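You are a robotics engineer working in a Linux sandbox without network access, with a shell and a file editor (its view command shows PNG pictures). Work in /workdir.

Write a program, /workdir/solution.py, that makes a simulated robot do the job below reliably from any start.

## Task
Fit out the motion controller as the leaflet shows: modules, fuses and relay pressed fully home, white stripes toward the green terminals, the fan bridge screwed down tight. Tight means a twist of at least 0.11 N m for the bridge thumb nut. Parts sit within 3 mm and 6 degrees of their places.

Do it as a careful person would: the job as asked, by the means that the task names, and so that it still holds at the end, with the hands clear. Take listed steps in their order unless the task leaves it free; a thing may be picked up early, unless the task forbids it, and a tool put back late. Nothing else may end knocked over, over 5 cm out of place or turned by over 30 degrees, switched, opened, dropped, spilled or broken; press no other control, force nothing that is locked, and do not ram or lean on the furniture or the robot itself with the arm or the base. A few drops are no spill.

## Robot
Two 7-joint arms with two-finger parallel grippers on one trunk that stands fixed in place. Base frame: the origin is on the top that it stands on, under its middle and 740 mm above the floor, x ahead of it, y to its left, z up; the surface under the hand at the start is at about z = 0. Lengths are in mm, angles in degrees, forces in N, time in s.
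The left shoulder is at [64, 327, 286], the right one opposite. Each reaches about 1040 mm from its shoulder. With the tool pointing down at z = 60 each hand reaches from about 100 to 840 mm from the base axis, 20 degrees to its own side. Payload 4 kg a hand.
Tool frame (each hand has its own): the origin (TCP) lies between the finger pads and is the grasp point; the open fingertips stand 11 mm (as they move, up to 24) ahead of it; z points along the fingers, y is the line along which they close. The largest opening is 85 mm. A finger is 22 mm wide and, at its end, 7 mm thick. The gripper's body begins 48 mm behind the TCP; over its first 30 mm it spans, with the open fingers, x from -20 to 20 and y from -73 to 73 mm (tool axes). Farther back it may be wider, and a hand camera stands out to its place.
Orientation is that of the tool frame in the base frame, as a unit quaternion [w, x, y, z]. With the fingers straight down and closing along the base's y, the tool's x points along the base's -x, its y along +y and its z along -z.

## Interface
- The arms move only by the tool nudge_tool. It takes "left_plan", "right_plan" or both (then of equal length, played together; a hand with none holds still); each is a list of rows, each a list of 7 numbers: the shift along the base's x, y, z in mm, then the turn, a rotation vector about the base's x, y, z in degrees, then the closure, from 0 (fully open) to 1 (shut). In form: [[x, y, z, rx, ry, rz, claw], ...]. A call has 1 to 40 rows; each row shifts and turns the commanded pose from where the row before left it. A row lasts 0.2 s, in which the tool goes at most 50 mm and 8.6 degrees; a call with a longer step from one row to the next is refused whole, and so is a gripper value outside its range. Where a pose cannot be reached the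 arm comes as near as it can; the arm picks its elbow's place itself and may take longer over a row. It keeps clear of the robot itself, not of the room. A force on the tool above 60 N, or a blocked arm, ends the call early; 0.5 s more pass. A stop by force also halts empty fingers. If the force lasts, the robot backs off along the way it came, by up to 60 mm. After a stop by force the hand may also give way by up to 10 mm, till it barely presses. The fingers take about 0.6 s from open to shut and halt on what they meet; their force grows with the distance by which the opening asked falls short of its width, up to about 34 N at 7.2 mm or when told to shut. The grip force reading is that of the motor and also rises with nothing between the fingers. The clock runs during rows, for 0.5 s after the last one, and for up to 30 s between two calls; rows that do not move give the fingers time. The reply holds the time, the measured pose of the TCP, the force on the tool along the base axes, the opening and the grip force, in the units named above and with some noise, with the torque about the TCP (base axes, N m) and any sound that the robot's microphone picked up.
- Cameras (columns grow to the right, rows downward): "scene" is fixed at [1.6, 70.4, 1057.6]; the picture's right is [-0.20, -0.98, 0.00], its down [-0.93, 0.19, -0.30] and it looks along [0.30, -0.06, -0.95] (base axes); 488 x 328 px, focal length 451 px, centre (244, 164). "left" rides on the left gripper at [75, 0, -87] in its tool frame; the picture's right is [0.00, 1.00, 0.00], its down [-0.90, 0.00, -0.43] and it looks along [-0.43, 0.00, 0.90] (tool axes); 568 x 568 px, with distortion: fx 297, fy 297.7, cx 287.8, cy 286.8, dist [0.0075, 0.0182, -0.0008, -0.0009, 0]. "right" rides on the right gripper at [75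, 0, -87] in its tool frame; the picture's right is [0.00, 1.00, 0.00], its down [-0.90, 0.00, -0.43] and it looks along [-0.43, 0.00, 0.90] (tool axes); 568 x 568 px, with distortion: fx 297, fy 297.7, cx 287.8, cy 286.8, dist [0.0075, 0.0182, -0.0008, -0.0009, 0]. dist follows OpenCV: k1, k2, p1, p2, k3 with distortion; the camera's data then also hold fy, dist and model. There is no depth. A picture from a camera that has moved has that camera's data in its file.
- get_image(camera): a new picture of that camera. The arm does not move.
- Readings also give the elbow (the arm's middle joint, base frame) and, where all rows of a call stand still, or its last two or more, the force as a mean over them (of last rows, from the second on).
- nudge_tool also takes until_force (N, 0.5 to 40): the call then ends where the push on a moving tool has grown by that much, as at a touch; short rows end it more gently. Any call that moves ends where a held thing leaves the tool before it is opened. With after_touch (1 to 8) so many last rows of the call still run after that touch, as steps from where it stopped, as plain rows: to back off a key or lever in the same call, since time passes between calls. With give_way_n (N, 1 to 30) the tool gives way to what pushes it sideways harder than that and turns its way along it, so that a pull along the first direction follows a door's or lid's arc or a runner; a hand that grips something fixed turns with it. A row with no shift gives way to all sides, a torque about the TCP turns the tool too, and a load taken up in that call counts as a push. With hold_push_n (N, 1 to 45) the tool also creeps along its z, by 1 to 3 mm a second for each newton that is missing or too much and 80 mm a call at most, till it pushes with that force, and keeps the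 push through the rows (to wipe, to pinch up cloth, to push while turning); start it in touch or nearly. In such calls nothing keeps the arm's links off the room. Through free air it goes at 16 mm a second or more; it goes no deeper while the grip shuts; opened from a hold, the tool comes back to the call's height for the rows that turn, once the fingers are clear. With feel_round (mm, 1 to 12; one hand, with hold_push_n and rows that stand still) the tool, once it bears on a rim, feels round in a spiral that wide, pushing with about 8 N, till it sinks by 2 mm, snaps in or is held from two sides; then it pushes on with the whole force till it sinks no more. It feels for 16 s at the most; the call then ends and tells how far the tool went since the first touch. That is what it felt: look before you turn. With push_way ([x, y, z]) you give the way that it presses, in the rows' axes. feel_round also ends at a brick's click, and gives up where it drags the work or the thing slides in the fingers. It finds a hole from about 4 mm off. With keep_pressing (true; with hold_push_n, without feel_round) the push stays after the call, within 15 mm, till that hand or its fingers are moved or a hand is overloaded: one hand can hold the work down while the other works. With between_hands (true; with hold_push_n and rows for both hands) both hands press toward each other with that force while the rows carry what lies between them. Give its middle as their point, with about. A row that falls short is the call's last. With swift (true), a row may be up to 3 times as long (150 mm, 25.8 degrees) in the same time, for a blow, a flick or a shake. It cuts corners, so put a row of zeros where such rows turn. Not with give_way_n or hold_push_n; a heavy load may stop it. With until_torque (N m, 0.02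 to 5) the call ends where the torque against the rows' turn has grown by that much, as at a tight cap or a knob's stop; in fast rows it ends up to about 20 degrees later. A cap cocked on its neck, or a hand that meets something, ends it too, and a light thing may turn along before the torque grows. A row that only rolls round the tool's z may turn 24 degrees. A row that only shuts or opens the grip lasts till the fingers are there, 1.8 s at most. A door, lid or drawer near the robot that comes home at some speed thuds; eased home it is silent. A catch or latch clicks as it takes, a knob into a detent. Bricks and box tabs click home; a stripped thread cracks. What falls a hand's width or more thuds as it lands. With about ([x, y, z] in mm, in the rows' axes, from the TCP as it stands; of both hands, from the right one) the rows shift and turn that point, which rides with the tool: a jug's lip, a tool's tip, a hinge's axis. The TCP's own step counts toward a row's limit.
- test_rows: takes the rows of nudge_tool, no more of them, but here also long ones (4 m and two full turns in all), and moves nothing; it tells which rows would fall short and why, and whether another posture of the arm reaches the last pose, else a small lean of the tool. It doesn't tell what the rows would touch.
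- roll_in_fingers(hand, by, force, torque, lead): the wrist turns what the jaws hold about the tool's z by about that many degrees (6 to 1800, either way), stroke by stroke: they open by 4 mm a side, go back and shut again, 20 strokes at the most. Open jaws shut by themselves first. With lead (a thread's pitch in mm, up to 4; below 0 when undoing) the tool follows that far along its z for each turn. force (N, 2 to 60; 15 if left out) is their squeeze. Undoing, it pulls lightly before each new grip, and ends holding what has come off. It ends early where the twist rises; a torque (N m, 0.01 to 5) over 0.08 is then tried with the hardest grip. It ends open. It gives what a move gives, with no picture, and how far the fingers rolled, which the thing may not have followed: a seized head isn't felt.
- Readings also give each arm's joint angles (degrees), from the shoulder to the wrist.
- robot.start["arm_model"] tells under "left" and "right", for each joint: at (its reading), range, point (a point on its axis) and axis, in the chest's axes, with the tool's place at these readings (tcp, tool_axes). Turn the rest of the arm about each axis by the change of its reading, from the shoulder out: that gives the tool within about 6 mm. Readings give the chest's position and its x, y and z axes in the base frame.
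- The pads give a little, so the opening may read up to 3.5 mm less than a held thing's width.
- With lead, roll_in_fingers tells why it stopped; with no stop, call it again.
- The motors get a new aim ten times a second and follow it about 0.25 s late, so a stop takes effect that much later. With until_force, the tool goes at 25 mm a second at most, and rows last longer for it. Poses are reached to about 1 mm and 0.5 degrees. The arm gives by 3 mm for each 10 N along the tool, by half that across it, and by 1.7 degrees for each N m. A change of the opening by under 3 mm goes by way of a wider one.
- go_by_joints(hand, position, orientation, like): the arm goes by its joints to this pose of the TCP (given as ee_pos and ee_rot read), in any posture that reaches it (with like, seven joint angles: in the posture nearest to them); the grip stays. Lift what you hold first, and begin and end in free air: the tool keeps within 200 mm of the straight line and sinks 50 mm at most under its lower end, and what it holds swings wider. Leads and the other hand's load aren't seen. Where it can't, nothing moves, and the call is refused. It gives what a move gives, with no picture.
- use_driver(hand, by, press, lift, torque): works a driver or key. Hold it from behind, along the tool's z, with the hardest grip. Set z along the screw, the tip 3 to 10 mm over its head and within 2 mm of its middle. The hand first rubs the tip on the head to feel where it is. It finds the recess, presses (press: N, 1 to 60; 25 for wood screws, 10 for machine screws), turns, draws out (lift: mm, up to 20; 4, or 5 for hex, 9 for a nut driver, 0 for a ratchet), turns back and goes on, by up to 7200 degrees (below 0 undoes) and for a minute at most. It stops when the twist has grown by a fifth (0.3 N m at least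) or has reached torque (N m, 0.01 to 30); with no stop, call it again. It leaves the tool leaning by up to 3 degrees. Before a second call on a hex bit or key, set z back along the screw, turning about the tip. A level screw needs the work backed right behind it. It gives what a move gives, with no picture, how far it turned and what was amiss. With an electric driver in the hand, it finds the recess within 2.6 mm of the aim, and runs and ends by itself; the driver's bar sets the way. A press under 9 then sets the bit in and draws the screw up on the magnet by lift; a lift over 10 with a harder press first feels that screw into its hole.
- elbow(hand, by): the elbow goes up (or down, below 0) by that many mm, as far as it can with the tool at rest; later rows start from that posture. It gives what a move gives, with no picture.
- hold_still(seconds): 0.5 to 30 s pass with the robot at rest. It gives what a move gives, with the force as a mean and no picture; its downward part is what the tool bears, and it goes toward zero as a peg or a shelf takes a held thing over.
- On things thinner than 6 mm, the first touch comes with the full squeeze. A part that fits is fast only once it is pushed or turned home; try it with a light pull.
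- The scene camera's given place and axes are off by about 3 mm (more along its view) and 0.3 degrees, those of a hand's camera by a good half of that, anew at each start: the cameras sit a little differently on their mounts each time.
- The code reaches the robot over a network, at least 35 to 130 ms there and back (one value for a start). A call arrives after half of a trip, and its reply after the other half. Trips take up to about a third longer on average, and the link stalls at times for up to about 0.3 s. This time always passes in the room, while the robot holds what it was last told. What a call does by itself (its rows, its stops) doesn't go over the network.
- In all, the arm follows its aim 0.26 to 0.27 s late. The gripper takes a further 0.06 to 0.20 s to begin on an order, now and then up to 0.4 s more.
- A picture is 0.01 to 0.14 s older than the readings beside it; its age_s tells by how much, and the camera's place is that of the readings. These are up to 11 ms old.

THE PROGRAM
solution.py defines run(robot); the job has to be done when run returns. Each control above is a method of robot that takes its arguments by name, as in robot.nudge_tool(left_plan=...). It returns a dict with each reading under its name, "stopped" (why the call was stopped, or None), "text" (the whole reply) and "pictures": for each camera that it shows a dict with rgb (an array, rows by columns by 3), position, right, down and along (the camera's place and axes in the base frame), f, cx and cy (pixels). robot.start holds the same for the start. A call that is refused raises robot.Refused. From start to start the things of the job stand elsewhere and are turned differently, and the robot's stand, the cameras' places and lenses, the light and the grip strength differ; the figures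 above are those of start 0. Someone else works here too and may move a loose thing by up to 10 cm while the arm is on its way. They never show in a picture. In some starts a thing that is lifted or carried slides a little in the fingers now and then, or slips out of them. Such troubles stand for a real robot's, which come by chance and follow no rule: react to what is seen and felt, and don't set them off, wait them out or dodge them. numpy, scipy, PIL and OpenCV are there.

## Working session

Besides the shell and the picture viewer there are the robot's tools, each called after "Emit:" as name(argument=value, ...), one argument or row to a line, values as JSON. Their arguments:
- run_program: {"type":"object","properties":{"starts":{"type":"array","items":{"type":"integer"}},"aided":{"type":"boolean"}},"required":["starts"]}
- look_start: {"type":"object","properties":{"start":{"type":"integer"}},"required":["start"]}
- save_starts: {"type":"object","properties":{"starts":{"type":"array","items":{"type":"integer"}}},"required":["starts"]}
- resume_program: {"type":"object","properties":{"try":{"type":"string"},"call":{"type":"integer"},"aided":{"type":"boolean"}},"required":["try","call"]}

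Start 0 reads:
time_s: 0.0
left_ee_pos: [435.2, 325.9, 318.5]
left_ee_rot: [0.001, -0.001, 1.0, 0.0]
left_wrist_force: [0.0, 0.3, 0.5]
left_torque: [-0.02, 0.0, 0.0]
left_width: 85.1
left_gripper_force: 0.0
left_joint angles: [123.9, -43.3, 76.7, 95.5, 42.1, 94.9, 132.5]
left_elbow: [226.9, 559.4, 597.2]
right_ee_pos: [452.9, -80.8, 271.9]
right_ee_rot: [0.0, 0.0, 1.0, 0.0]
right_wrist_force: [0.0, -0.4, -0.3]
right_torque: [-0.01, -0.01, 0.0]
right_width: 85.3
right_gripper_force: 0.0
right_joint angles: [13.7, 25.8, -28.6, 83.2, 12.5, 74.1, 136.7]
right_elbow: [237.4, -293.9, 667.5]
chest position: [0.0, 0.1, 285.9]
chest axes: [[1.0, 0.0, 0.0], [0.0, 1.0, 0.0], [0.0, 0.0, 1.0]]
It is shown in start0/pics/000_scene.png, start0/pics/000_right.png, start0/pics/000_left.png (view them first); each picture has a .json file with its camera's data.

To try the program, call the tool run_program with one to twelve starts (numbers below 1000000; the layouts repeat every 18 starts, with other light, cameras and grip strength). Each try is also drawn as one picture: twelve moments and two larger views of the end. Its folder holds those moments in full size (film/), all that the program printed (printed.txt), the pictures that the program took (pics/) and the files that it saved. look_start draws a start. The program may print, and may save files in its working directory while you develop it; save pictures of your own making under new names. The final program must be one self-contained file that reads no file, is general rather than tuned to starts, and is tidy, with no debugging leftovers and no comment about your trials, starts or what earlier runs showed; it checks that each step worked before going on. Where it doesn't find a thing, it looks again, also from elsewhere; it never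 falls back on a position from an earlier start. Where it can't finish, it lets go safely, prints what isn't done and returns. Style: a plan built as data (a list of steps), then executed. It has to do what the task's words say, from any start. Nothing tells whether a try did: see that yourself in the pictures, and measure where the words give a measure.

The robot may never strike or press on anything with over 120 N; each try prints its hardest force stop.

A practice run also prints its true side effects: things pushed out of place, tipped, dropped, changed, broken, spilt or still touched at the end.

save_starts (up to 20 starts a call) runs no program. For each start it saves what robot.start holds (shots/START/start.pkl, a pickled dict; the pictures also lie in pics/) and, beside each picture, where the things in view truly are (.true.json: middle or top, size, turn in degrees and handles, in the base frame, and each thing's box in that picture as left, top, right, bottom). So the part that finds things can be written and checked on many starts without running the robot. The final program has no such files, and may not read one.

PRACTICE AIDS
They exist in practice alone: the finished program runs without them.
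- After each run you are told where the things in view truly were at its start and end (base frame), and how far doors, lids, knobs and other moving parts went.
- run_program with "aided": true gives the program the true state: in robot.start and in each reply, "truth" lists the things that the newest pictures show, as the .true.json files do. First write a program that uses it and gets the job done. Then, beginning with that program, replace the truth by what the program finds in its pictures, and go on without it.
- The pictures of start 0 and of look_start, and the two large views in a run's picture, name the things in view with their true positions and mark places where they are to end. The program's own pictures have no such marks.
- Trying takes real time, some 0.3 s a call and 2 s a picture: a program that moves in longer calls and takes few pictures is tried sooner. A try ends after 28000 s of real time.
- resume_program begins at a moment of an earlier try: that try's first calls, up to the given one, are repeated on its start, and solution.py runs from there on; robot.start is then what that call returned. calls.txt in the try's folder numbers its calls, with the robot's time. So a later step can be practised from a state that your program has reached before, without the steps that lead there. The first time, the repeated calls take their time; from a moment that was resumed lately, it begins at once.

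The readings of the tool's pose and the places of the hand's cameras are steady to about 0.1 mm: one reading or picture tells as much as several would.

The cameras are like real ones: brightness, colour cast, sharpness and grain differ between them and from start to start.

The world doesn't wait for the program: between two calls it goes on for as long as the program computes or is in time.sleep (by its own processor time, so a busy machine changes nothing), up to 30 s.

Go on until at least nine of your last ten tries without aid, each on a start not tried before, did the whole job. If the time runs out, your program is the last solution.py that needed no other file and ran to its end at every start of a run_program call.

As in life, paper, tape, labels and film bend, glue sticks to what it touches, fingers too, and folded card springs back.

```bash
cd /workdir; ls -laR . | head -50; cat start0/pics/*.json; nproc; free -g; python3 -V; pip list 2>/dev/null
```

```text
.:
total 16
drwxr-xr-x  4 agent agent 4096 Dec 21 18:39 .
drwxr-xr-x 22 root  root  4096 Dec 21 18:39 ..
drwxr-xr-x  2 agent agent 4096 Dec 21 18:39 pics
drwxr-xr-x  3 agent agent 4096 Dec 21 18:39 start0

./pics:
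total 8
drwxr-xr-x 2 agent agent 4096 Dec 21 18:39 .
drwxr-xr-x 4 agent agent 4096 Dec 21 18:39 ..

./start0:
total 12
drwxr-xr-x 3 agent agent 4096 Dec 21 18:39 .
drwxr-xr-x 4 agent agent 4096 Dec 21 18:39 ..
drwxr-xr-x 2 agent agent 4096 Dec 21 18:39 pics

./start0/pics:
total 1056
drwxr-xr-x 2 agent agent   4096 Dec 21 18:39 .
drwxr-xr-x 3 agent agent   4096 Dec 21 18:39 ..
-rw-r--r-- 1 agent agent    271 Jan  1  1970 000_left.json
-rw-r--r-- 1 agent agent 399651 Jan  1  1970 000_left.png
-rw-r--r-- 1 agent agent    271 Jan  1  1970 000_right.json
-rw-r--r-- 1 agent agent 399666 Jan  1  1970 000_right.png
-rw-r--r-- 1 agent agent    193 Jan  1  1970 000_scene.json
-rw-r--r-- 1 agent agent 255442 Jan  1  1970 000_scene.png
{"position": [358.7, 325.6, 405.8], "right": [-0.0008, 1.0, 0.0001], "down": [0.9018, 0.0007, 0.4322], "along": [0.4322, 0.0005, -0.9018], "f": 297.0, "cx": 287.8, "cy": 286.8, "fy": 297.7, "dist": [0.0075, 0.0182, -0.0008, -0.0009, 0], "model": "radial", "age_s": 0.072}{"position": [377.6, -81.6, 359.9], "right": [0.0012, 1.0, 0.0008], "down": [0.9022, -0.0015, 0.4312], "along": [0.4312, 0.0002, -0.9022], "f": 297.0, "cx": 287.8, "cy": 286.8, "fy": 297.7, "dist": [0.0075, 0.0182, -0.0008, -0.0009, 0], "model": "radial", "age_s": 0.075}{"position": [1.6, 70.4, 1057.6], "right": [-0.2009, -0.9796, 0.0], "down": [-0.9334, 0.1914, -0.3035], "along": [0.2973, -0.061, -0.9528], "f": 450.6, "cx": 244.0, "cy": 164.0, "age_s": 0.089}2
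               total        used        free      shared  buff/cache   available
Mem:               3           0           3           0           0           3
Swap:              0           0           0
Python 3.13.15
```

View /workdir/start0/pics/000_scene.png

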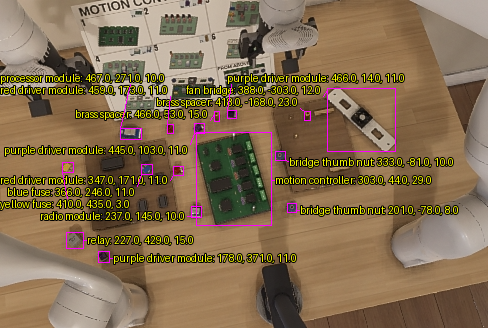

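View /workdir/start0/pics/000_right.png

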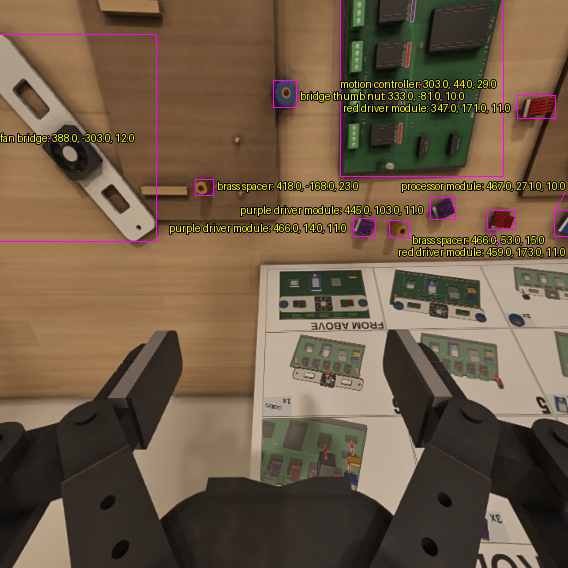

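View /workdir/start0/pics/000_left.png

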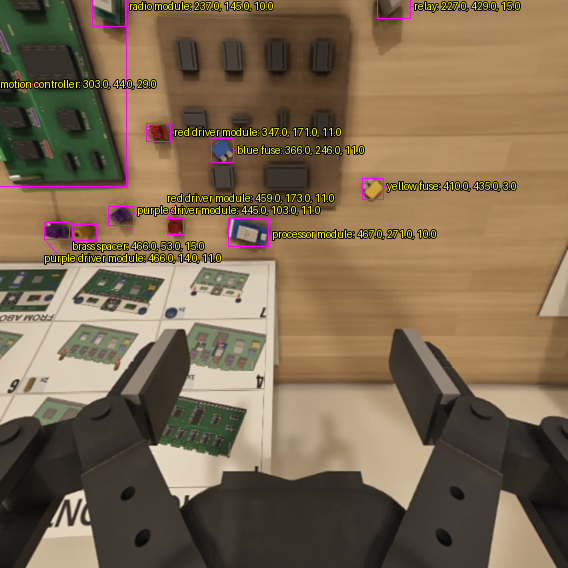

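Emit:
save_starts(
  starts=[0,1,2,3,4,5,6,7,8,9,10,11,12,13,14,15,16,17],
)

```text
shots/0: start.pkl, pics/000_scene.true.json, pics/000_right.true.json, pics/000_left.true.json
shots/1: start.pkl, pics/000_scene.true.json, pics/000_right.true.json, pics/000_left.true.json
shots/2: start.pkl, pics/000_scene.true.json, pics/000_right.true.json, pics/000_left.true.json
shots/3: start.pkl, pics/000_scene.true.json, pics/000_right.true.json, pics/000_left.true.json
shots/4: start.pkl, pics/000_scene.true.json, pics/000_right.true.json, pics/000_left.true.json
shots/5: start.pkl, pics/000_scene.true.json, pics/000_right.true.json, pics/000_left.true.json
shots/6: start.pkl, pics/000_scene.true.json, pics/000_right.true.json, pics/000_left.true.json
shots/7: start.pkl, pics/000_scene.true.json, pics/000_right.true.json, pics/000_left.true.json
shots/8: start.pkl, pics/000_scene.true.json, pics/000_right.true.json, pics/000_left.true.json
shots/9: start.pkl, pics/000_scene.true.json, pics/000_right.true.json, pics/000_left.true.json
shots/10: start.pkl, pics/000_scene.true.json, pics/000_right.true.json, pics/000_left.true.json
shots/11: start.pkl, pics/000_scene.true.json, pics/000_right.true.json, pics/000_left.true.json
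shots/12: start.pkl, pics/000_scene.true.json, pics/000_right.true.json, pics/000_left.true.json
shots/13: start.pkl, pics/000_scene.true.json, pics/000_right.true.json, pics/000_left.true.json
shots/14: start.pkl, pics/000_scene.true.json, pics/000_right.true.json, pics/000_left.true.json
shots/15: start.pkl, pics/000_scene.true.json, pics/000_right.true.json, pics/000_left.true.json
shots/16: start.pkl, pics/000_scene.true.json, pics/000_right.true.json, pics/000_left.true.json
shots/17: start.pkl, pics/000_scene.true.json, pics/000_right.true.json, pics/000_left.true.json
```

Emit:
look_start(
  start=1,
)

```text
time_s: 0.0
left_ee_pos: [537.9, 77.7, 342.1]
left_ee_rot: [0.0, 0.0, 1.0, 0.0]
left_wrist_force: [0.5, 0.0, -0.1]
left_torque: [0.0, 0.01, -0.02]
left_width: 85.1
left_gripper_force: 0.1
left_joint angles: [16.2, 34.7, -25.1, 54.8, 14.0, 93.1, 143.5]
left_elbow: [288.6, 266.8, 631.0]
right_ee_pos: [427.5, -335.8, 285.5]
right_ee_rot: [0.001, 0.001, 1.0, 0.0]
right_wrist_force: [-0.2, -0.4, 0.1]
right_torque: [-0.01, -0.02, 0.02]
right_width: 85.3
right_gripper_force: 0.0
right_joint angles: [121.0, -43.5, 78.9, 101.4, 42.6, 89.1, 133.0]
right_elbow: [216.2, -567.3, 598.0]
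chest position: [-0.0, 0.1, 286.0]
chest axes: [[1.0, 0.0, 0.0], [0.0, 1.0, 0.0], [0.0, 0.0, 1.0]]
pictures: runs/002_start1/pics/000_scene.png, runs/002_start1/pics/000_right.png, runs/002_start1/pics/000_left.png
```

```bash
cd /workdir; cat shots/0/pics/000_scene.true.json; echo; python3 -c "
import pickle
s=pickle.load(open('shots/0/start.pkl','rb'))
for k,v in s.items():
    if k=='pictures':
        for c,p in v.items(): print(c,{a:(b if a!='rgb' else b.shape) for a,b in p.items()})
    else: print(k,v)
"; python3 -c "import numpy,scipy,cv2,PIL;print(numpy.__version__,scipy.__version__,cv2.__version__,PIL.__version__)"; python3 -c "import torch" ; python3 -c "import sklearn"; python3 -c "import matplotlib"; which gcc g++ cc
```

```text
{"time_s": 0.0, "things": [{"name": "motion controller", "centre": [303.0, 44.0, 29.0], "size": [204.0, 136.0, 58.0], "yaw": -177.0, "tilt": 0, "foot_top_z": [0.0, 58.0], "box": [196, 132, 271, 225]}, {"name": "brass spacer", "centre": [466.0, 53.0, 15.0], "size": [12.0, 12.0, 30.0], "yaw": -88.0, "tilt": 0, "foot_top_z": [0.0, 30.0], "box": [214, 111, 219, 121]}, {"name": "brass spacer", "centre": [418.0, -168.0, 23.0], "size": [12.0, 12.0, 30.0], "yaw": -166.0, "tilt": 0, "foot_top_z": [8.0, 38.0], "box": [304, 111, 310, 120]}, {"name": "fan bridge", "centre": [388.0, -303.0, 12.0], "size": [204.0, 44.0, 15.0], "yaw": -148.0, "tilt": 4, "foot_top_z": [0.0, 25.0], "box": [327, 88, 395, 151]}, {"name": "red driver module", "centre": [347.0, 171.0, 11.0], "size": [16.0, 21.0, 22.0], "yaw": -174.0, "tilt": 0, "foot_top_z": [0.0, 23.0], "box": [173, 166, 183, 175]}, {"name": "purple driver module", "centre": [445.0, 103.0, 11.0], "size": [16.0, 21.0, 22.0], "yaw": -149.0, "tilt": 0, "foot_top_z": [0.0, 23.0], "box": [194, 123, 204, 133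]}, {"name": "red driver module", "centre": [459.0, 173.0, 11.0], "size": [16.0, 21.0, 22.0], "yaw": -95.0, "tilt": 0, "foot_top_z": [0.0, 23.0], "box": [167, 124, 173, 133]}, {"name": "purple driver module", "centre": [178.0, 371.0, 11.0], "size": [16.0, 21.0, 22.0], "yaw": 111.0, "tilt": 0, "foot_top_z": [0.0, 23.0], "box": [98, 251, 109, 262]}, {"name": "purple driver module", "centre": [466.0, 14.0, 11.0], "size": [16.0, 21.0, 22.0], "yaw": 164.0, "tilt": 0, "foot_top_z": [0.0, 23.0], "box": [227, 110, 236, 118]}, {"name": "blue fuse", "centre": [366.0, 246.0, 11.0], "size": [19.0, 6.0, 20.0], "yaw": -56.0, "tilt": 87, "foot_top_z": [7.0, 14.0], "box": [141, 164, 152, 174]}, {"name": "yellow fuse", "centre": [410.0, 435.0, 3.0], "size": [19.0, 6.0, 20.0], "yaw": 139.0, "tilt": 87, "foot_top_z": [-1.0, 6.0], "box": [62, 162, 73, 172]}, {"name": "relay", "centre": [227.0, 429.0, 15.0], "size": [24.0, 24.0, 30.0], "yaw": -58.0, "tilt": 0, "foot_top_z": [0.0, 31.0], "box": [66, 232, 83, 248]}, {"name": "processor module", "centre": [467.0, 271.0, 10.0], "size": [26.0, 51.0, 20.0], "yaw": 165.0, "tilt": 0, "foot_top_z": [0.0, 20.0], "box": [120, 128, 141, 139]}, {"name": "radio module", "centre": [237.0, 145.0, 10.0], "size": [23.0, 25.0, 20.0], "yaw": 73.0, "tilt": 0, "foot_top_z": [0.0, 20.0], "box": [191, 206, 201, 217]}, {"name": "bridge thumb nut", "centre": [201.0, -78.0, 8.0], "size": [22.0, 22.0, 16.0], "yaw": 173.0, "tilt": 0, "foot_top_z": [0.0, 16.0], "box": [287, 203, 296, 212]}, {"name": "bridge thumb nut", "centre": [333.0, -81.0, 10.0], "size": [22.0, 22.0, 16.0], "yaw": -20.0, "tilt": 17, "foot_top_z": [-2.0, 21.0], "box": [275, 151, 285, 160]}]}
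stopped None
text time_s: 0.0
left_ee_pos: [435.2, 325.9, 318.5]
left_ee_rot: [0.001, -0.001, 1.0, 0.0]
left_wrist_force: [0.0, 0.3, 0.5]
left_torque: [-0.02, 0.0, 0.0]
left_width: 85.1
left_gripper_force: 0.0
left_joint angles: [123.9, -43.3, 76.7, 95.5, 42.1, 94.9, 132.5]
left_elbow: [226.9, 559.4, 597.2]
right_ee_pos: [452.9, -80.8, 271.9]
right_ee_rot: [0.0, 0.0, 1.0, 0.0]
right_wrist_force: [0.0, -0.4, -0.3]
right_torque: [-0.01, -0.01, 0.0]
right_width: 85.3
right_gripper_force: 0.0
right_joint angles: [13.7, 25.8, -28.6, 83.2, 12.5, 74.1, 136.7]
right_elbow: [237.4, -293.9, 667.5]
chest position: [0.0, 0.1, 285.9]
chest axes: [[1.0, 0.0, 0.0], [0.0, 1.0, 0.0], [0.0, 0.0, 1.0]]
time_s 0.0
left_ee_pos [435.2, 325.9, 318.5]
left_ee_rot [0.001, -0.001, 1.0, 0.0]
left_wrist_force [0.0, 0.3, 0.5]
left_torque [-0.02, 0.0, 0.0]
left_width 85.1
left_gripper_force 0.0
left_joint angles [123.9, -43.3, 76.7, 95.5, 42.1, 94.9, 132.5]
left_elbow [226.9, 559.4, 597.2]
right_ee_pos [452.9, -80.8, 271.9]
right_ee_rot [0.0, 0.0, 1.0, 0.0]
right_wrist_force [0.0, -0.4, -0.3]
right_torque [-0.01, -0.01, 0.0]
right_width 85.3
right_gripper_force 0.0
right_joint angles [13.7, 25.8, -28.6, 83.2, 12.5, 74.1, 136.7]
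right_elbow [237.4, -293.9, 667.5]
chest position [0.0, 0.1, 285.9]
chest axes [[1.0, 0.0, 0.0], [0.0, 1.0, 0.0], [0.0, 0.0, 1.0]]
scene {'position': array([   1.6,   70.4, 1057.6]), 'right': array([-0.2009, -0.9796,  0.    ]), 'down': array([-0.9334,  0.1914, -0.3035]), 'along': array([ 0.2973, -0.061 , -0.9528]), 'f': 450.6, 'cx': 244.0, 'cy': 164.0, 'age_s': 0.089, 'rgb': (328, 488, 3)}
right {'position': array([377.6, -81.6, 359.9]), 'right': array([1.2e-03, 1.0e+00, 8.0e-04]), 'down': array([ 0.9022, -0.0015,  0.4312]), 'along': array([ 4.312e-01,  2.000e-04, -9.022e-01]), 'f': 297.0, 'cx': 287.8, 'cy': 286.8, 'fy': 297.7, 'dist': array([ 0.0075,  0.0182, -0.0008, -0.0009,  0.    ]), 'model': 'radial', 'age_s': 0.075, 'rgb': (568, 568, 3)}
left {'position': array([358.7, 325.6, 405.8]), 'right': array([-8.e-04,  1.e+00,  1.e-04]), 'down': array([9.018e-01, 7.000e-04, 4.322e-01]), 'along': array([ 4.322e-01,  5.000e-04, -9.018e-01]), 'f': 297.0, 'cx': 287.8, 'cy': 286.8, 'fy': 297.7, 'dist': array([ 0.0075,  0.0182, -0.0008, -0.0009,  0.    ]), 'model': 'radial', 'age_s': 0.072, 'rgb': (568, 568, 3)}
arm_model {'left': {'at': [123.92, -43.26, 76.71, 95.52, 42.07, 94.92, 132.53], 'range': [[-175.0, 175.0], [-126.0, 126.0], [-175.0, 175.0], [2.0, 145.0], [-175.0, 175.0], [-117.0, 117.0], [-175.0, 175.0]], 'point': [[60.0, 330.0, -128.3], [64.5, 327.0, 0.0], [150.2, 443.1, 153.2], [226.9, 559.8, 310.7], [363.7, 404.0, 333.0], [435.0, 326.2, 342.2], [435.0, 326.0, 174.7]], 'axis': [[0.0, 0.0, -1.0], [0.8299, -0.558, 0.0], [0.3824, 0.5687, 0.7282], [0.5862, 0.4599, -0.667], [0.6741, -0.7335, 0.0867], [0.7362, 0.6767, 0.0007], [0.0012, -0.0002, -1.0]], 'slides': [False, False, False, False, False, False, False], 'tcp': [435.2, 326.0, 32.7], 'tool_axes': [[-1.0, -0.0011, -0.0012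], [-0.0011, 1.0, -0.0002], [0.0012, -0.0002, -1.0]]}, 'right': {'at': [13.69, 25.8, -28.59, 83.2, 12.49, 74.13, 136.69], 'range': [[-175.0, 175.0], [-126.0, 126.0], [-175.0, 175.0], [2.0, 145.0], [-175.0, 175.0], [-117.0, 117.0], [-175.0, 175.0]], 'point': [[60.0, -330.0, -128.3], [61.3, -335.2, 0.0], [151.7, -319.8, 189.4], [236.7, -293.3, 380.2], [378.7, -151.0, 324.7], [452.8, -81.0, 295.8], [452.7, -80.8, 128.3]], 'axis': [[0.0, 0.0, 1.0], [-0.2366, 0.9716, 0.0], [-0.4228, -0.103, -0.9003], [-0.6263, 0.7512, 0.2082], [-0.7004, -0.6596, 0.2728], [-0.6856, 0.728, 0.0001], [-0.0004, -0.0005, 1.0]], 'slides': [False, False, False, False, False, False, False], 'tcp': [452.8, -80.8, -13.7], 'tool_axes': [[-1.0, 0.0005, -0.0004], [0.0005, 1.0, 0.0005], [0.0004, 0.0005, -1.0]]}}
2.3.5 1.16.1 4.12.0 12.3.0Traceback (most recent call last):
  File "<string>", line 1, in <module>
    import torch
ModuleNotFoundError: No module named 'torch'
Traceback (most recent call last):
  File "<string>", line 1, in <module>
    import sklearn
ModuleNotFoundError: No module named 'sklearn'
Traceback (most recent call last):
  File "<string>", line 1, in <module>
    import matplotlib
ModuleNotFoundError: No module named 'matplotlib'
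which: no gcc in (/usr/local/sbin:/usr/local/bin:/usr/sbin:/usr/bin:/sbin:/bin)
which: no g++ in (/usr/local/sbin:/usr/local/bin:/usr/sbin:/usr/bin:/sbin:/bin)
which: no cc in (/usr/local/sbin:/usr/local/bin:/usr/sbin:/usr/bin:/sbin:/bin)
```

View /workdir/shots/1/pics/000_left.png

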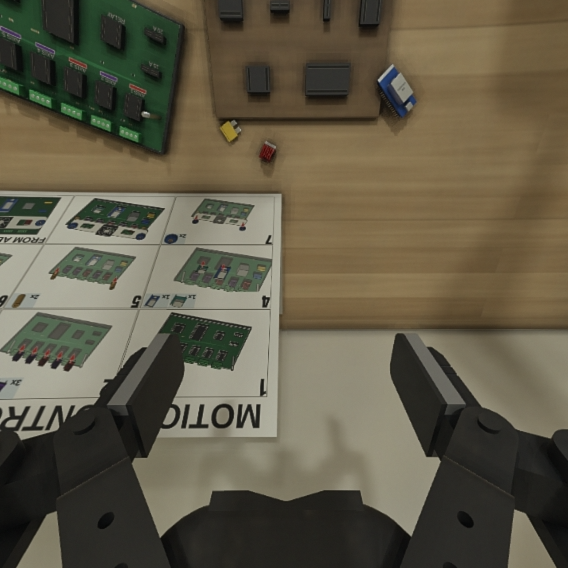

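```bash
cd /workdir; mkdir -p tools tmp; cat > tools/montage.py <<'E'
import sys,cv2,numpy as np
def montage(files,out,cols,scale=1.0,labels=True):
    ims=[cv2.imread(f) if isinstance(f,str) else f for f in files]
    ims=[cv2.resize(i,None,fx=scale,fy=scale,interpolation=cv2.INTER_CUBIC if scale>1 else cv2.INTER_AREA) for i in ims]
    h=max(i.shape[0] for i in ims);w=max(i.shape[1] for i in ims)
    rows=(len(ims)+cols-1)//cols
    M=np.zeros((rows*h,cols*w,3),np.uint8)
    for k,i in enumerate(ims):
        r,c=divmod(k,cols);M[r*h:r*h+i.shape[0],c*w:c*w+i.shape[1]]=i
        if labels: cv2.putText(M,str(k) if labels is True else str(labels[k]),(c*w+3,r*h+14),cv2.FONT_HERSHEY_SIMPLEX,0.5,(0,255,255),1)
    cv2.imwrite(out,M)
if __name__=='__main__':
    montage(sys.argv[4:],sys.argv[1],int(sys.argv[2]),float(sys.argv[3]))
E
python3 tools/montage.py tmp/m.png 3 1 $(for i in $(seq 0 8); do echo shots/$i/pics/000_scene.png; done)
python3 tools/montage.py tmp/m2.png 3 1 $(for i in $(seq 9 17); do echo shots/$i/pics/000_scene.png; done)
python3 - <<'E'
import json
for s in range(18):
    th={}
    for c in ['scene','left','right']:
        for t in json.load(open(f'shots/{s}/pics/000_{c}.true.json'))['things']:
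            th[(t['name'],tuple(t['centre']))]=t
    print(s,len(th),'; '.join(f"{t['name'].split()[0][:4]}{t['name'].split()[-1][0]} {int(t['centre'][0])},{int(t['centre'][1])},{int(t['centre'][2])} y{int(t['yaw'])}"+(f" T{t['tilt']}" if t['tilt'] else '') for t in th.values()))
E
```

```text
0 16 motic 303,44,29 y-177; brass 466,53,15 y-88; brass 418,-168,23 y-166; fanb 388,-303,12 y-148 T4; redm 347,171,11 y-174; purpm 445,103,11 y-149; redm 459,173,11 y-95; purpm 178,371,11 y111; purpm 466,14,11 y164; bluef 366,246,11 y-56 T87; yellf 410,435,3 y139 T87; relar 227,429,15 y-58; procm 467,271,10 y165; radim 237,145,10 y73; bridn 201,-78,8 y173; bridn 333,-81,10 y-20 T17
1 16 motic 376,-154,29 y-110; brass 225,-285,15 y42; brass 231,-167,15 y-16; fanb 434,-469,15 y43 T5; redm 471,52,11 y63; purpm 271,248,10 y-164 T109; redm 167,-155,11 y-28; purpm 217,-40,11 y135; purpm 221,111,11 y143; bluef 310,152,11 y-73 T87; yellf 446,6,3 y-147 T87; relar 222,-101,15 y-150; procm 408,206,13 y134 T21; radim 227,175,10 y168; bridn 194,-403,8 y25; bridn 182,-227,8 y18
2 16 motic 338,-150,29 y-90; brass 130,-143,15 y100; brass 527,-393,15 y-109; fanb 387,-466,18 y74 T8; redm 289,203,11 y111; purpm 190,-232,11 y124; redm 462,-242,11 y-113; purpm 245,-83,11 y-105; purpm 320,50,19 y-22; bluef 434,-88,3 y-52 T87; yellf 224,2,3 y-162 T87; relar 475,118,12 y96 T90; procm 195,128,10 y-143; radim 227,-165,10 y15; bridn 205,-312,8 y140 T180; bridn 284,-526,8 y172
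3 16 motic 350,-154,29 y-94; brass 235,-46,15 y-125; brass 414,-305,23 y110; fanb 375,-502,14 y90 T3; redm 218,157,11 y30; purpm 197,-216,11 y108; redm 487,57,11 y49 T180; purpm 468,-138,11 y64; purpm 355,46,19 y-89; bluef 459,-23,3 y156 T87; yellf 282,254,3 y-101 T87; relar 398,-38,15 y82 T60; procm 221,65,13 y142 T21; radim 319,241,10 y-92; bridn 295,-532,8 y123; bridn 179,-269,8 y-35
4 16 motic 338,-250,29 y-90; brass 455,-150,15 y65; brass 244,-355,15 y19; fanb 420,-560,19 y-22 T17; redm 454,-8,11 y-133; purpm 382,117,11 y137; redm 234,-4,11 y-180; purpm 478,-225,11 y20; purpm 392,-27,19 y151; bluef 424,-104,11 y-97 T87; yellf 266,124,3 y100 T87; relar 207,102,15 y43; procm 176,46,10 y68; radim 213,-98,10 y71; bridn 312,-459,16 y122; bridn 438,-280,8 y83
5 16 motic 288,0,29 y-90; brass 392,-42,15 y27; brass 428,-36,15 y4; fanb 263,-377,13 y167 T5; redm 269,362,11 y147; purpm 355,170,19 y99; redm 420,160,11 y-128; purpm 392,70,11 y-41; purpm 418,225,11 y-64; bluef 360,327,11 y93 T87; yellf 129,205,3 y-64 T87; relar 184,121,15 y-139; procm 353,229,19 y68 T3; radim 182,-12,10 y-133; bridn 103,-180,8 y161; bridn 157,53,8 y-33
6 16 motic 255,-138,29 y-174; brass 421,-260,15 y106; brass 470,-188,15 y-128; fanb 348,-415,24 y0; redm 218,174,11 y143; purpm 465,-12,10 y173 T109; redm 200,-277,11 y-93; purpm 445,-42,11 y-51; purpm 312,-6,19 y-5; bluef 182,105,3 y46 T87; yellf 384,103,21 y87; relar 364,157,23 y-84; procm 208,-6,10 y108; radim 171,59,10 y-30; bridn 361,-539,8 y-80; bridn 457,-279,8 y-94
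7 16 motic 288,0,29 y-90; brass 432,-272,15 y-92; brass 83,-159,15 y18; fanb 298,-328,14 y115 T4; redm 404,53,11 y-123; purpm 117,94,11 y157; redm 345,150,19 y73; purpm 418,259,11 y69; purpm 206,368,11 y73; bluef 185,-111,3 y-55 T87; yellf 142,21,3 y148 T87; relar 388,95,15 y-12; procm 144,214,10 y63; radim 414,146,10 y-36; bridn 158,96,8 y-6; bridn 399,-22,8 y176
8 16 motic 378,-146,29 y92; brass 329,-520,15 y-126; brass 469,-376,15 y-134; fanb 189,-385,8 y96; redm 197,-12,11 y90; purpm 231,220,11 y33; redm 459,109,8 y53 T98; purpm 186,50,11 y79; purpm 223,-142,11 y82; bluef 228,28,3 y98 T87; yellf 209,-75,3 y-94 T87; relar 194,131,15 y116; procm 352,51,21 y-90; radim 463,80,10 y-117; bridn 291,-437,16 y-112; bridn 380,-437,16 y145
9 16 motic 370,-185,29 y-180; fanb 353,-467,15 y94 T4; redm 458,65,11 y69; purpm 209,-96,11 y-59; redm 461,1,11 y-62; purpm 258,258,8 y110 T98; purpm 250,148,19 y153; bluef 475,165,3 y-9 T87; yellf 413,-31,3 y-139 T87; relar 371,142,24 y94 T7; procm 198,105,10 y-51; radim 280,223,10 y91 T180; bridn 200,-367,8 y-52 T180; bridn 449,-437,16 y95; contl 633,-119,133 y-90; fanb 348,-375,10 y-90
10 16 motic 338,0,29 y-90; brass 558,-233,15 y98; brass 200,-288,15 y63; fanb 288,-348,18 y-85 T12; redm 306,414,11 y97; purpm 216,381,11 y60; redm 196,14,11 y-112; purpm 484,279,11 y68 T180; purpm 245,-107,11 y-56; bluef 236,128,3 y29 T87; yellf 364,227,11 y26 T87; relar 469,235,15 y74; procm 451,109,10 y-126; radim 364,284,18 y11; bridn 436,-205,16 y-175; bridn 458,-83,8 y-117
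11 16 motic 298,-15,29 y-95; brass 391,-150,23 y86; brass 321,-209,23 y-101; fanb 308,-352,13 y-116 T3; redm 351,383,11 y1; purpm 200,353,11 y164; redm 152,-154,11 y15; purpm 356,312,19 y134; purpm 158,47,11 y-142; bluef 379,257,10 y103 T90; yellf 364,151,11 y-52 T87; relar 257,149,23 y-128; procm 404,353,10 y15; radim 245,386,10 y134; bridn 406,11,8 y122; bridn 407,-46,8 y-171
12 16 motic 338,-100,29 y-90; brass 209,-373,15 y130; brass 218,-184,15 y-16; fanb 391,-469,13 y146 T5; redm 435,11,11 y-148; purpm 308,285,11 y-9; redm 193,-30,11 y121; purpm 435,-93,11 y148; purpm 212,68,10 y-41 T109; bluef 376,231,11 y80 T87; yellf 268,257,3 y117 T87; relar 202,142,12 y-165 T90; procm 357,160,18 y166; radim 289,45,18 y164; bridn 263,-421,16 y-1; bridn 407,-317,16 y-153
13 16 motic 338,69,29 y-90; brass 492,-240,15 y-18; brass 244,-44,15 y-153; fanb 292,-350,17 y-64 T6; redm 481,299,11 y-97; purpm 306,310,19 y-85; redm 268,433,11 y-107; purpm 447,48,11 y121; purpm 219,352,11 y-115; bluef 419,428,3 y65 T87; yellf 461,398,3 y152 T87; relar 345,444,15 y-136; procm 382,279,18 y-92; radim 477,349,10 y20 T180; bridn 224,39,8 y-136; bridn 236,82,8 y-81
14 16 motic 338,-150,29 y-90; brass 229,-270,15 y-109; brass 472,-512,15 y-53; fanb 242,-459,13 y139 T14; redm 249,102,19 y-167; purpm 248,222,11 y-115; redm 178,160,11 y-93; purpm 350,44,19 y25; purpm 469,-185,11 y-38; bluef 196,-45,3 y-87 T87; yellf 406,230,3 y6 T87; relar 309,-26,12 y-7 T90; procm 449,136,13 y13 T21; radim 407,-9,18 y27; bridn 214,-173,8 y-44; bridn 475,-66,8 y-85
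15 16 motic 331,-253,29 y83; brass 301,-560,23 y-69; brass 371,-615,15 y140; fanb 257,-452,16 y-179; redm 218,118,11 y-35; purpm 202,-348,11 y-132; redm 452,-204,11 y136; purpm 445,89,11 y170; purpm 448,-74,11 y-142; bluef 228,-88,3 y178 T87; yellf 194,-118,3 y139 T87; relar 170,-37,15 y-178; procm 205,20,10 y143; radim 480,-6,10 y126; bridn 189,-266,8 y-33; bridn 200,-203,8 y106
16 16 motic 230,97,29 y-148; brass 391,-117,23 y-33; brass 378,-6,15 y-99; fanb 328,-250,8 y-5; redm 266,460,11 y123; purpm 250,401,19 y-5; redm 422,152,11 y120; purpm 353,424,19 y79; purpm 337,499,11 y-93; bluef 377,74,3 y77 T87; yellf 300,486,3 y79 T87; relar 150,405,12 y-7 T90; procm 408,256,10 y-80; radim 412,388,10 y-41; bridn 153,-173,8 y-84; bridn 106,-86,8 y-11
17 16 motic 342,-47,29 y-89; brass 470,-206,15 y-42; brass 450,-149,15 y-65; fanb 411,-371,18 y-144 T15; redm 181,201,11 y48; purpm 248,343,11 y15; redm 454,-20,11 y177; purpm 393,314,8 y81 T98; purpm 460,-67,11 y-178; bluef 463,182,3 y155 T87; yellf 421,216,11 y120 T87; relar 333,366,15 y-89; procm 220,43,10 y97; radim 238,-20,10 y-15; bridn 435,-195,16 y25; bridn 200,-155,8 y-105
```

View /workdir/tmp/m.png

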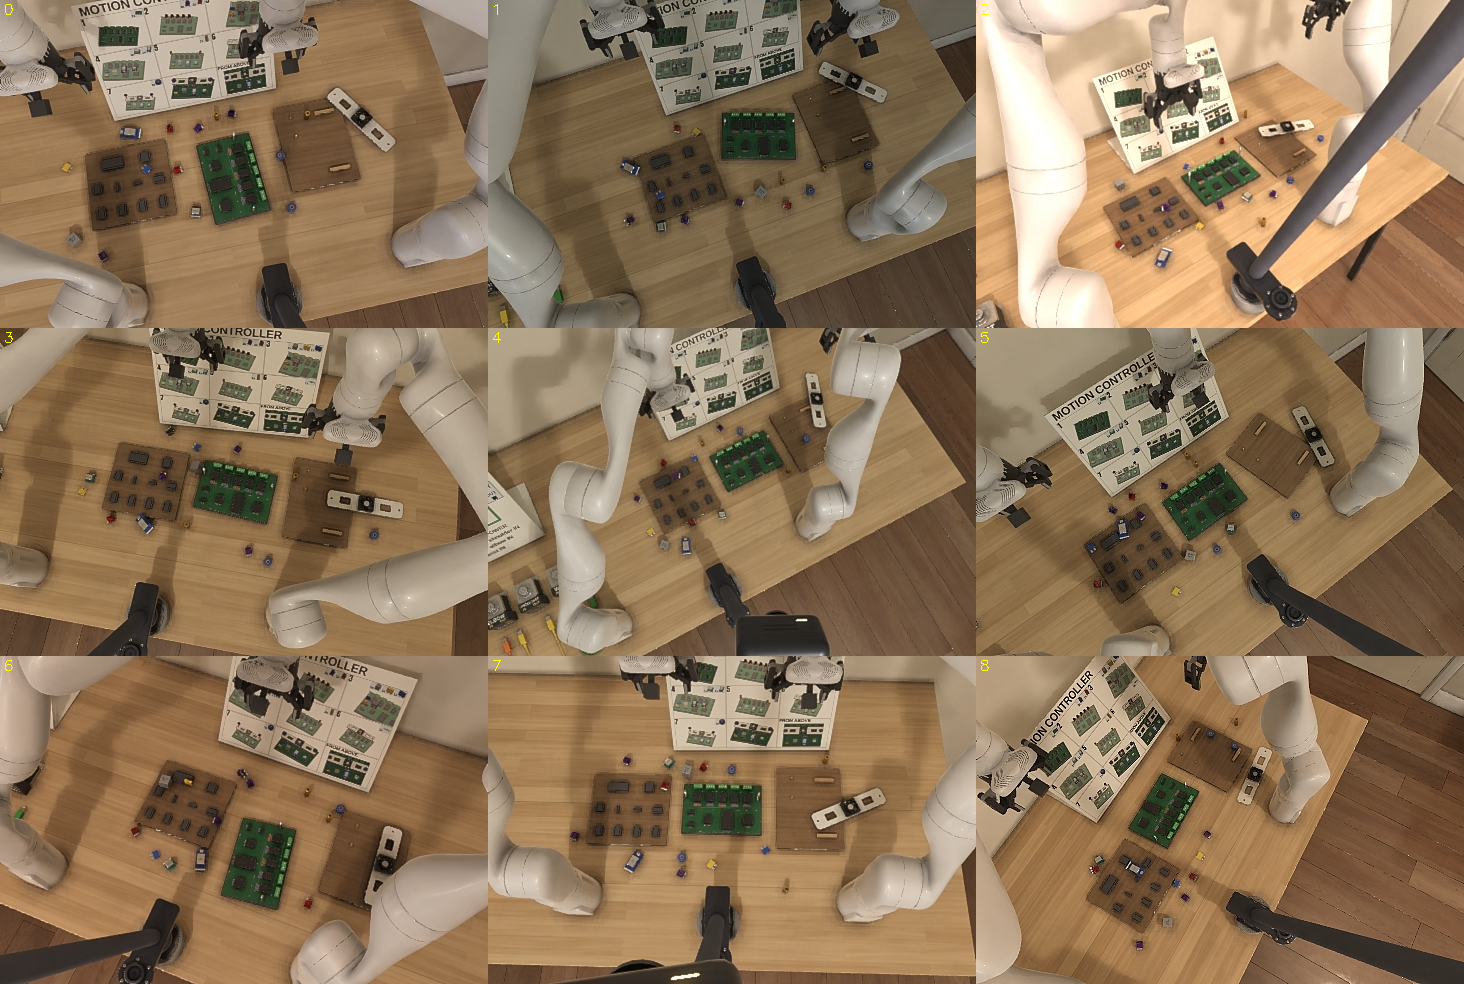

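```bash
cd /workdir; python3 - <<'E'
import json
for c in ['scene','left','right']:
    for t in json.load(open(f'shots/9/pics/000_{c}.true.json'))['things']:
        if t['name'] in('fan bridge',) or 'leaf' in t['name'] or 'cont' in t['name']: print(c,t)
E
cat > solution.py <<'E'
import numpy as np, os, sys, pickle, json
from scipy.spatial.transform import Rotation as Rot
def q2R(q): return Rot.from_quat([q[1],q[2],q[3],q[0]]).as_matrix()
def R2q(R):
    q=Rot.from_matrix(R).as_quat(); return [q[3],q[0],q[1],q[2]]
DOWN=np.diag([-1.,1,-1])
def Rz(a): return Rot.from_euler('z',a,degrees=True).as_matrix()
def Ry(a): return Rot.from_euler('y',a,degrees=True).as_matrix()
def run(robot):
    print(os.getcwd(), os.listdir('.'), sys.path, os.path.exists('/workdir/tools'))
    print([m for m in dir(robot) if not m.startswith('_')])
    st=dict(robot.start)
    print(json.dumps(st.get('truth')))
    def go(h,p,R,c=0):
        nonlocal st
        p0=np.array(st[h+'_ee_pos']);R0=q2R(st[h+'_ee_rot'])
        d=np.array(p)-p0;rv=Rot.from_matrix(R@R0.T).as_rotvec(degrees=True)
        n=int(max(np.linalg.norm(d)/40,np.linalg.norm(rv)/8))+1
        r=robot.nudge_tool(**{h+'_plan':[[*(d/n),*(rv/n),c]]*n+[[0]*6+[c]]*2})
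        st=r;print(r['text']);print(list(r.keys()),list(r['pictures'].keys()))
    def cam(h,cp,R):
        go(h,np.array(cp)-R@np.array([75,0,-87.]),R)
        r=robot.get_image(camera=h);print(r['text'],list(r.keys()))
    # leaflet
    R=Ry(-65)@DOWN
    cam('right',[480,-40,290],R)
    cam('right',[480,100,290],R)
    cam('right',[470,100,190],R)
    cam('right',[470,-30,190],R)
    R=Ry(-25)@DOWN
    cam('right',[303,44,220],R)
    cam('right',[250,44,170],R)
    cam('right',[350,44,170],R)
E
```

```text
scene {'name': 'motion controller', 'centre': [370.0, -185.0, 29.0], 'size': [204.0, 136.0, 58.0], 'yaw': -180.0, 'tilt': 0, 'foot_top_z': [0.0, 58.0], 'box': [226, 92, 294, 164]}
scene {'name': 'fan bridge', 'centre': [353.0, -467.0, 15.0], 'size': [204.0, 44.0, 15.0], 'yaw': 94.0, 'tilt': 4, 'foot_top_z': [0.0, 30.0], 'box': [309, 73, 363, 111]}
scene {'name': 'controller leaflet', 'centre': [633.0, -119.0, 133.0], 'size': [420.0, 193.0, 265.0], 'yaw': -90.0, 'tilt': 0, 'foot_top_z': [0.0, 265.0], 'box': [139, 0, 272, 125]}
left {'name': 'motion controller', 'centre': [370.0, -185.0, 29.0], 'size': [204.0, 136.0, 58.0], 'yaw': -180.0, 'tilt': 0, 'foot_top_z': [0.0, 58.0], 'box': [6, -15, 186, 150]}
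left {'name': 'fan bridge', 'centre': [353.0, -467.0, 15.0], 'size': [204.0, 44.0, 15.0], 'yaw': 94.0, 'tilt': 4, 'foot_top_z': [0.0, 30.0]}
left {'name': 'controller leaflet', 'centre': [633.0, -119.0, 133.0], 'size': [420.0, 193.0, 265.0], 'yaw': -90.0, 'tilt': 0, 'foot_top_z': [0.0, 265.0], 'box': [-7, 202, 411, 496]}
right {'name': 'motion controller', 'centre': [370.0, -185.0, 29.0], 'size': [204.0, 136.0, 58.0], 'yaw': -180.0, 'tilt': 0, 'foot_top_z': [0.0, 58.0], 'box': [502, -16, 589, 215]}
right {'name': 'fan bridge', 'centre': [353.0, -467.0, 15.0], 'size': [204.0, 44.0, 15.0], 'yaw': 94.0, 'tilt': 4, 'foot_top_z': [0.0, 30.0], 'box': [227, 53, 438, 126]}
right {'name': 'controller leaflet', 'centre': [633.0, -119.0, 133.0], 'size': [420.0, 193.0, 265.0], 'yaw': -90.0, 'tilt': 0, 'foot_top_z': [0.0, 265.0], 'box': [411, 263, 588, 588]}
```

Emit:
run_program(
  starts=[0],
  aided=true,
)

```text
start 0: the program ran to its end; ended at 14 s after 14 calls; force stops 0; side effects: none; picture: runs/003_start0/film.png
truly, at the start (base frame, mm): motion controller middle [303.0, 44.0, 29.0], turned -177.0 degrees; brass spacer middle [466.0, 53.0, 15.0], turned -88.0 degrees; brass spacer middle [418.0, -168.0, 23.0], turned -166.0 degrees; fan bridge middle [388.0, -303.0, 12.0], turned -148.0 degrees; red driver module middle [347.0, 171.0, 11.0], turned -174.0 degrees; purple driver module middle [445.0, 103.0, 11.0], turned -149.0 degrees; red driver module middle [459.0, 173.0, 11.0], turned -95.0 degrees; purple driver module middle [178.0, 371.0, 11.0], turned 111.0 degrees; purple driver module middle [466.0, 14.0, 11.0], turned 164.0 degrees; blue fuse middle [366.0, 246.0, 11.0], turned -56.0 degrees; yellow fuse middle [410.0, 435.0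, 3.0], turned 139.0 degrees; relay middle [227.0, 429.0, 15.0], turned -58.0 degrees; processor module middle [467.0, 271.0, 10.0], turned 165.0 degrees; radio module middle [237.0, 145.0, 10.0], turned 73.0 degrees; bridge thumb nut middle [201.0, -78.0, 8.0], turned 173.0 degrees; bridge thumb nut middle [333.0, -81.0, 10.0], turned -20.0 degrees
truly, at the end (base frame, mm): motion controller middle [303.0, 44.0, 29.0], turned -177.0 degrees; brass spacer middle [466.0, 53.0, 15.0], turned -88.0 degrees; brass spacer middle [418.0, -168.0, 23.0], turned -166.0 degrees; fan bridge middle [388.0, -303.0, 12.0], turned -148.0 degrees; red driver module middle [347.0, 171.0, 11.0], turned -174.0 degrees; purple driver module middle [445.0, 103.0, 11.0], turned -149.0 degrees; red driver module middle [459.0, 173.0, 11.0], turned -95.0 degrees; purple driver module middle [178.0, 371.0, 11.0], turned 111.0 degrees; purple driver module middle [466.0, 14.0, 11.0], turned 164.0 degrees; blue fuse middle [366.0, 246.0, 11.0], turned -56.0 degrees; yellow fuse middle [410.0, 435.0, 3.0], turned 139.0 degrees; relay middle [227.0, 429.0, 15.0], turned -58.0 degrees; processor module middle [467.0, 271.0, 10.0], turned 165.0 degrees; radio module middle [237.0, 145.0, 10.0], turned 73.0 degrees; bridge thumb nut middle [201.0, -78.0, 8.0], turned 173.0 degrees; bridge thumb nut middle [333.0, -81.0, 10.0], turned -20.0 degrees
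e: [0.02, -0.02, -0.04]
left_width: 85.1
left_gripper_force: 0.2
left_joint angles: [123.9, -43.3, 76.7, 95.5, 42.1, 94.9, 132.5]
left_elbow: [225.7, 558.8, 593.5]
right_ee_pos: [353.7, 43.4, 124.3]
right_ee_rot: [0.216, 0.0, 0.976, 0.002]
right_wrist_force: [0.3, -0.6, 0.8]
right_mean force: [-0.17, 0.07, -0.38]
right_torque: [0.02, 0.01, -0.01]
right_width: 85.3
right_gripper_force: 0.0
right_joint angles: [41.7, 35.4, -35.4, 110.3, 62.3, 50.2, 63.0]
right_elbow: [245.7, -175.2, 633.4]
right joints allow a turn about the tool's z of: [330.0, -120.0]
chest position: [0.0, 0.1, 285.9]
chest axes: [[1.0, 0.0, 0.0], [0.0, 1.0, 0.0], [0.0, 0.0, 1.0]]
['stopped', 'text', 'time_s', 'left_ee_pos', 'left_ee_rot', 'left_wrist_force', 'left_mean force', 'left_torque', 'left_width', 'left_gripper_force', 'left_joint angles', 'left_elbow', 'right_ee_pos', 'right_ee_rot', 'right_wrist_force', 'right_mean force', 'right_torque', 'right_width', 'right_gripper_force', 'right_joint angles', 'right_elbow', "right joints allow a turn about the tool's z of", 'chest position', 'chest axes', 'truth', 'pictures'] []
taken ['stopped', 'text', 'taken', 'truth', 'pictures']
time_s: 13.8
left_ee_pos: [435.3, 325.9, 318.5]
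left_ee_rot: [0.001, -0.001, 1.0, 0.0]
left_wrist_force: [-0.1, 0.5, 0.6]
left_mean force: [-0.15, 0.26, -0.17]
left_torque: [0.0, -0.01, 0.0]
left_width: 85.1
left_gripper_force: 0.1
left_joint angles: [123.9, -43.3, 76.7, 95.5, 42.1, 94.9, 132.5]
left_elbow: [225.7, 558.8, 593.5]
right_ee_pos: [454.1, 42.5, 124.2]
right_ee_rot: [0.216, 0.002, 0.976, 0.0]
right_wrist_force: [0.0, 0.3, 0.2]
right_mean force: [0.53, 0.02, -0.04]
right_torque: [0.0, -0.04, 0.01]
right_width: 85.3
right_gripper_force: 0.2
right_joint angles: [32.6, 39.8, -34.1, 100.6, 62.0, 49.0, 77.5]
right_elbow: [285.6, -191.8, 609.6]
right joints allow a turn about the tool's z of: [360.0, -100.0]
chest position: [0.0, 0.1, 285.9]
chest axes: [[1.0, 0.0, 0.0], [0.0, 1.0, 0.0], [0.0, 0.0, 1.0]]
['stopped', 'text', 'time_s', 'left_ee_pos', 'left_ee_rot', 'left_wrist_force', 'left_mean force', 'left_torque', 'left_width', 'left_gripper_force', 'left_joint angles', 'left_elbow', 'right_ee_pos', 'right_ee_rot', 'right_wrist_force', 'right_mean force', 'right_torque', 'right_width', 'right_gripper_force', 'right_joint angles', 'right_elbow', "right joints allow a turn about the tool's z of", 'chest position', 'chest axes', 'truth', 'pictures'] []
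taken ['stopped', 'text', 'taken', 'truth', 'pictures']
```

```bash
cd /workdir; ls -R runs/003_start0 | head -50; head -c 2500 runs/003_start0/printed.txt; cat runs/003_start0/calls.txt | cut -c1-200; ls runs
```

```text
runs/003_start0:
calls.txt
film
film.png
pics
printed.txt
solution.py

runs/003_start0/film:
00_0s.png
01_0s.png
02_5s.png
03_5s.png
04_5s.png
05_5s.png
06_11s.png
07_11s.png
08_11s.png
09_11s.png
10_14s.png
11_14s.png

runs/003_start0/pics:
000_left.json
000_left.png
000_right.json
000_right.png
000_scene.json
000_scene.png
002_right.json
002_right.png
004_right.json
004_right.png
007_right.json
007_right.png
009_right.json
009_right.png
012_right.json
012_right.png
014_right.json
014_right.png
016_right.json
016_right.png
['Refused', 'start']
[{"name": "motion controller", "centre": [303.0, 44.0, 29.0], "size": [204.0, 136.0, 58.0], "yaw": -177.0, "tilt": 0, "foot_top_z": [0.0, 58.0]}, {"name": "brass spacer", "centre": [466.0, 53.0, 15.0], "size": [12.0, 12.0, 30.0], "yaw": -88.0, "tilt": 0, "foot_top_z": [0.0, 30.0]}, {"name": "brass spacer", "centre": [418.0, -168.0, 23.0], "size": [12.0, 12.0, 30.0], "yaw": -166.0, "tilt": 0, "foot_top_z": [8.0, 38.0]}, {"name": "fan bridge", "centre": [388.0, -303.0, 12.0], "size": [204.0, 44.0, 15.0], "yaw": -148.0, "tilt": 4, "foot_top_z": [0.0, 25.0]}, {"name": "red driver module", "centre": [347.0, 171.0, 11.0], "size": [16.0, 21.0, 22.0], "yaw": -174.0, "tilt": 0, "foot_top_z": [0.0, 23.0]}, {"name": "purple driver module", "centre": [445.0, 103.0, 11.0], "size": [16.0, 21.0, 22.0], "yaw": -149.0, "tilt": 0, "foot_top_z": [0.0, 23.0]}, {"name": "red driver module", "centre": [459.0, 173.0, 11.0], "size": [16.0, 21.0, 22.0], "yaw": -95.0, "tilt": 0, "foot_top_z": [0.0, 23.0]}, {"name": "purple driver module",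 "centre": [178.0, 371.0, 11.0], "size": [16.0, 21.0, 22.0], "yaw": 111.0, "tilt": 0, "foot_top_z": [0.0, 23.0]}, {"name": "purple driver module", "centre": [466.0, 14.0, 11.0], "size": [16.0, 21.0, 22.0], "yaw": 164.0, "tilt": 0, "foot_top_z": [0.0, 23.0]}, {"name": "blue fuse", "centre": [366.0, 246.0, 11.0], "size": [19.0, 6.0, 20.0], "yaw": -56.0, "tilt": 87, "foot_top_z": [7.0, 14.0]}, {"name": "yellow fuse", "centre": [410.0, 435.0, 3.0], "size": [19.0, 6.0, 20.0], "yaw": 139.0, "tilt": 87, "foot_top_z": [-1.0, 6.0]}, {"name": "relay", "centre": [227.0, 429.0, 15.0], "size": [24.0, 24.0, 30.0], "yaw": -58.0, "tilt": 0, "foot_top_z": [0.0, 31.0]}, {"name": "processor module", "centre": [467.0, 271.0, 10.0], "size": [26.0, 51.0, 20.0], "yaw": 165.0, "tilt": 0, "foot_top_z": [0.0, 20.0]}, {"name": "radio module", "centre": [237.0, 145.0, 10.0], "size": [23.0, 25.0, 20.0], "yaw": 73.0, "tilt": 0, "foot_top_z": [0.0, 20.0]}, {"name": "bridge thumb nut", "centre": [2011 3.1 s nudge_tool
2 3.1 s get_image
3 5.0 s nudge_tool
4 5.0 s get_image
5 6.6 s nudge_tool
6 6.7 s get_image
7 8.5 s nudge_tool
8 8.6 s get_image
9 10.7 s nudge_tool
10 10.7 s get_image
11 12.1 s nudge_tool
12 12.2 s get_image
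13 13.8 s nudge_tool
14 13.9 s get_image
002_start1
003_start0
```

```bash
cd /workdir; p=runs/003_start0/pics; python3 - <<'E'
import cv2,sys
sys.path.insert(0,'tools')
from montage import montage
p='runs/003_start0/pics/'
ims=[cv2.rotate(cv2.imread(p+f'{k:03d}_right.png')[:400],cv2.ROTATE_180) for k in (2,4,7,9)]
montage(ims,'tmp/m.png',2,1.5)
ims=[cv2.imread(p+f'{k:03d}_right.png')[:420] for k in (12,14,16)]
montage(ims,'tmp/m2.png',2,1.5)
E
```

```text
(no output)
```

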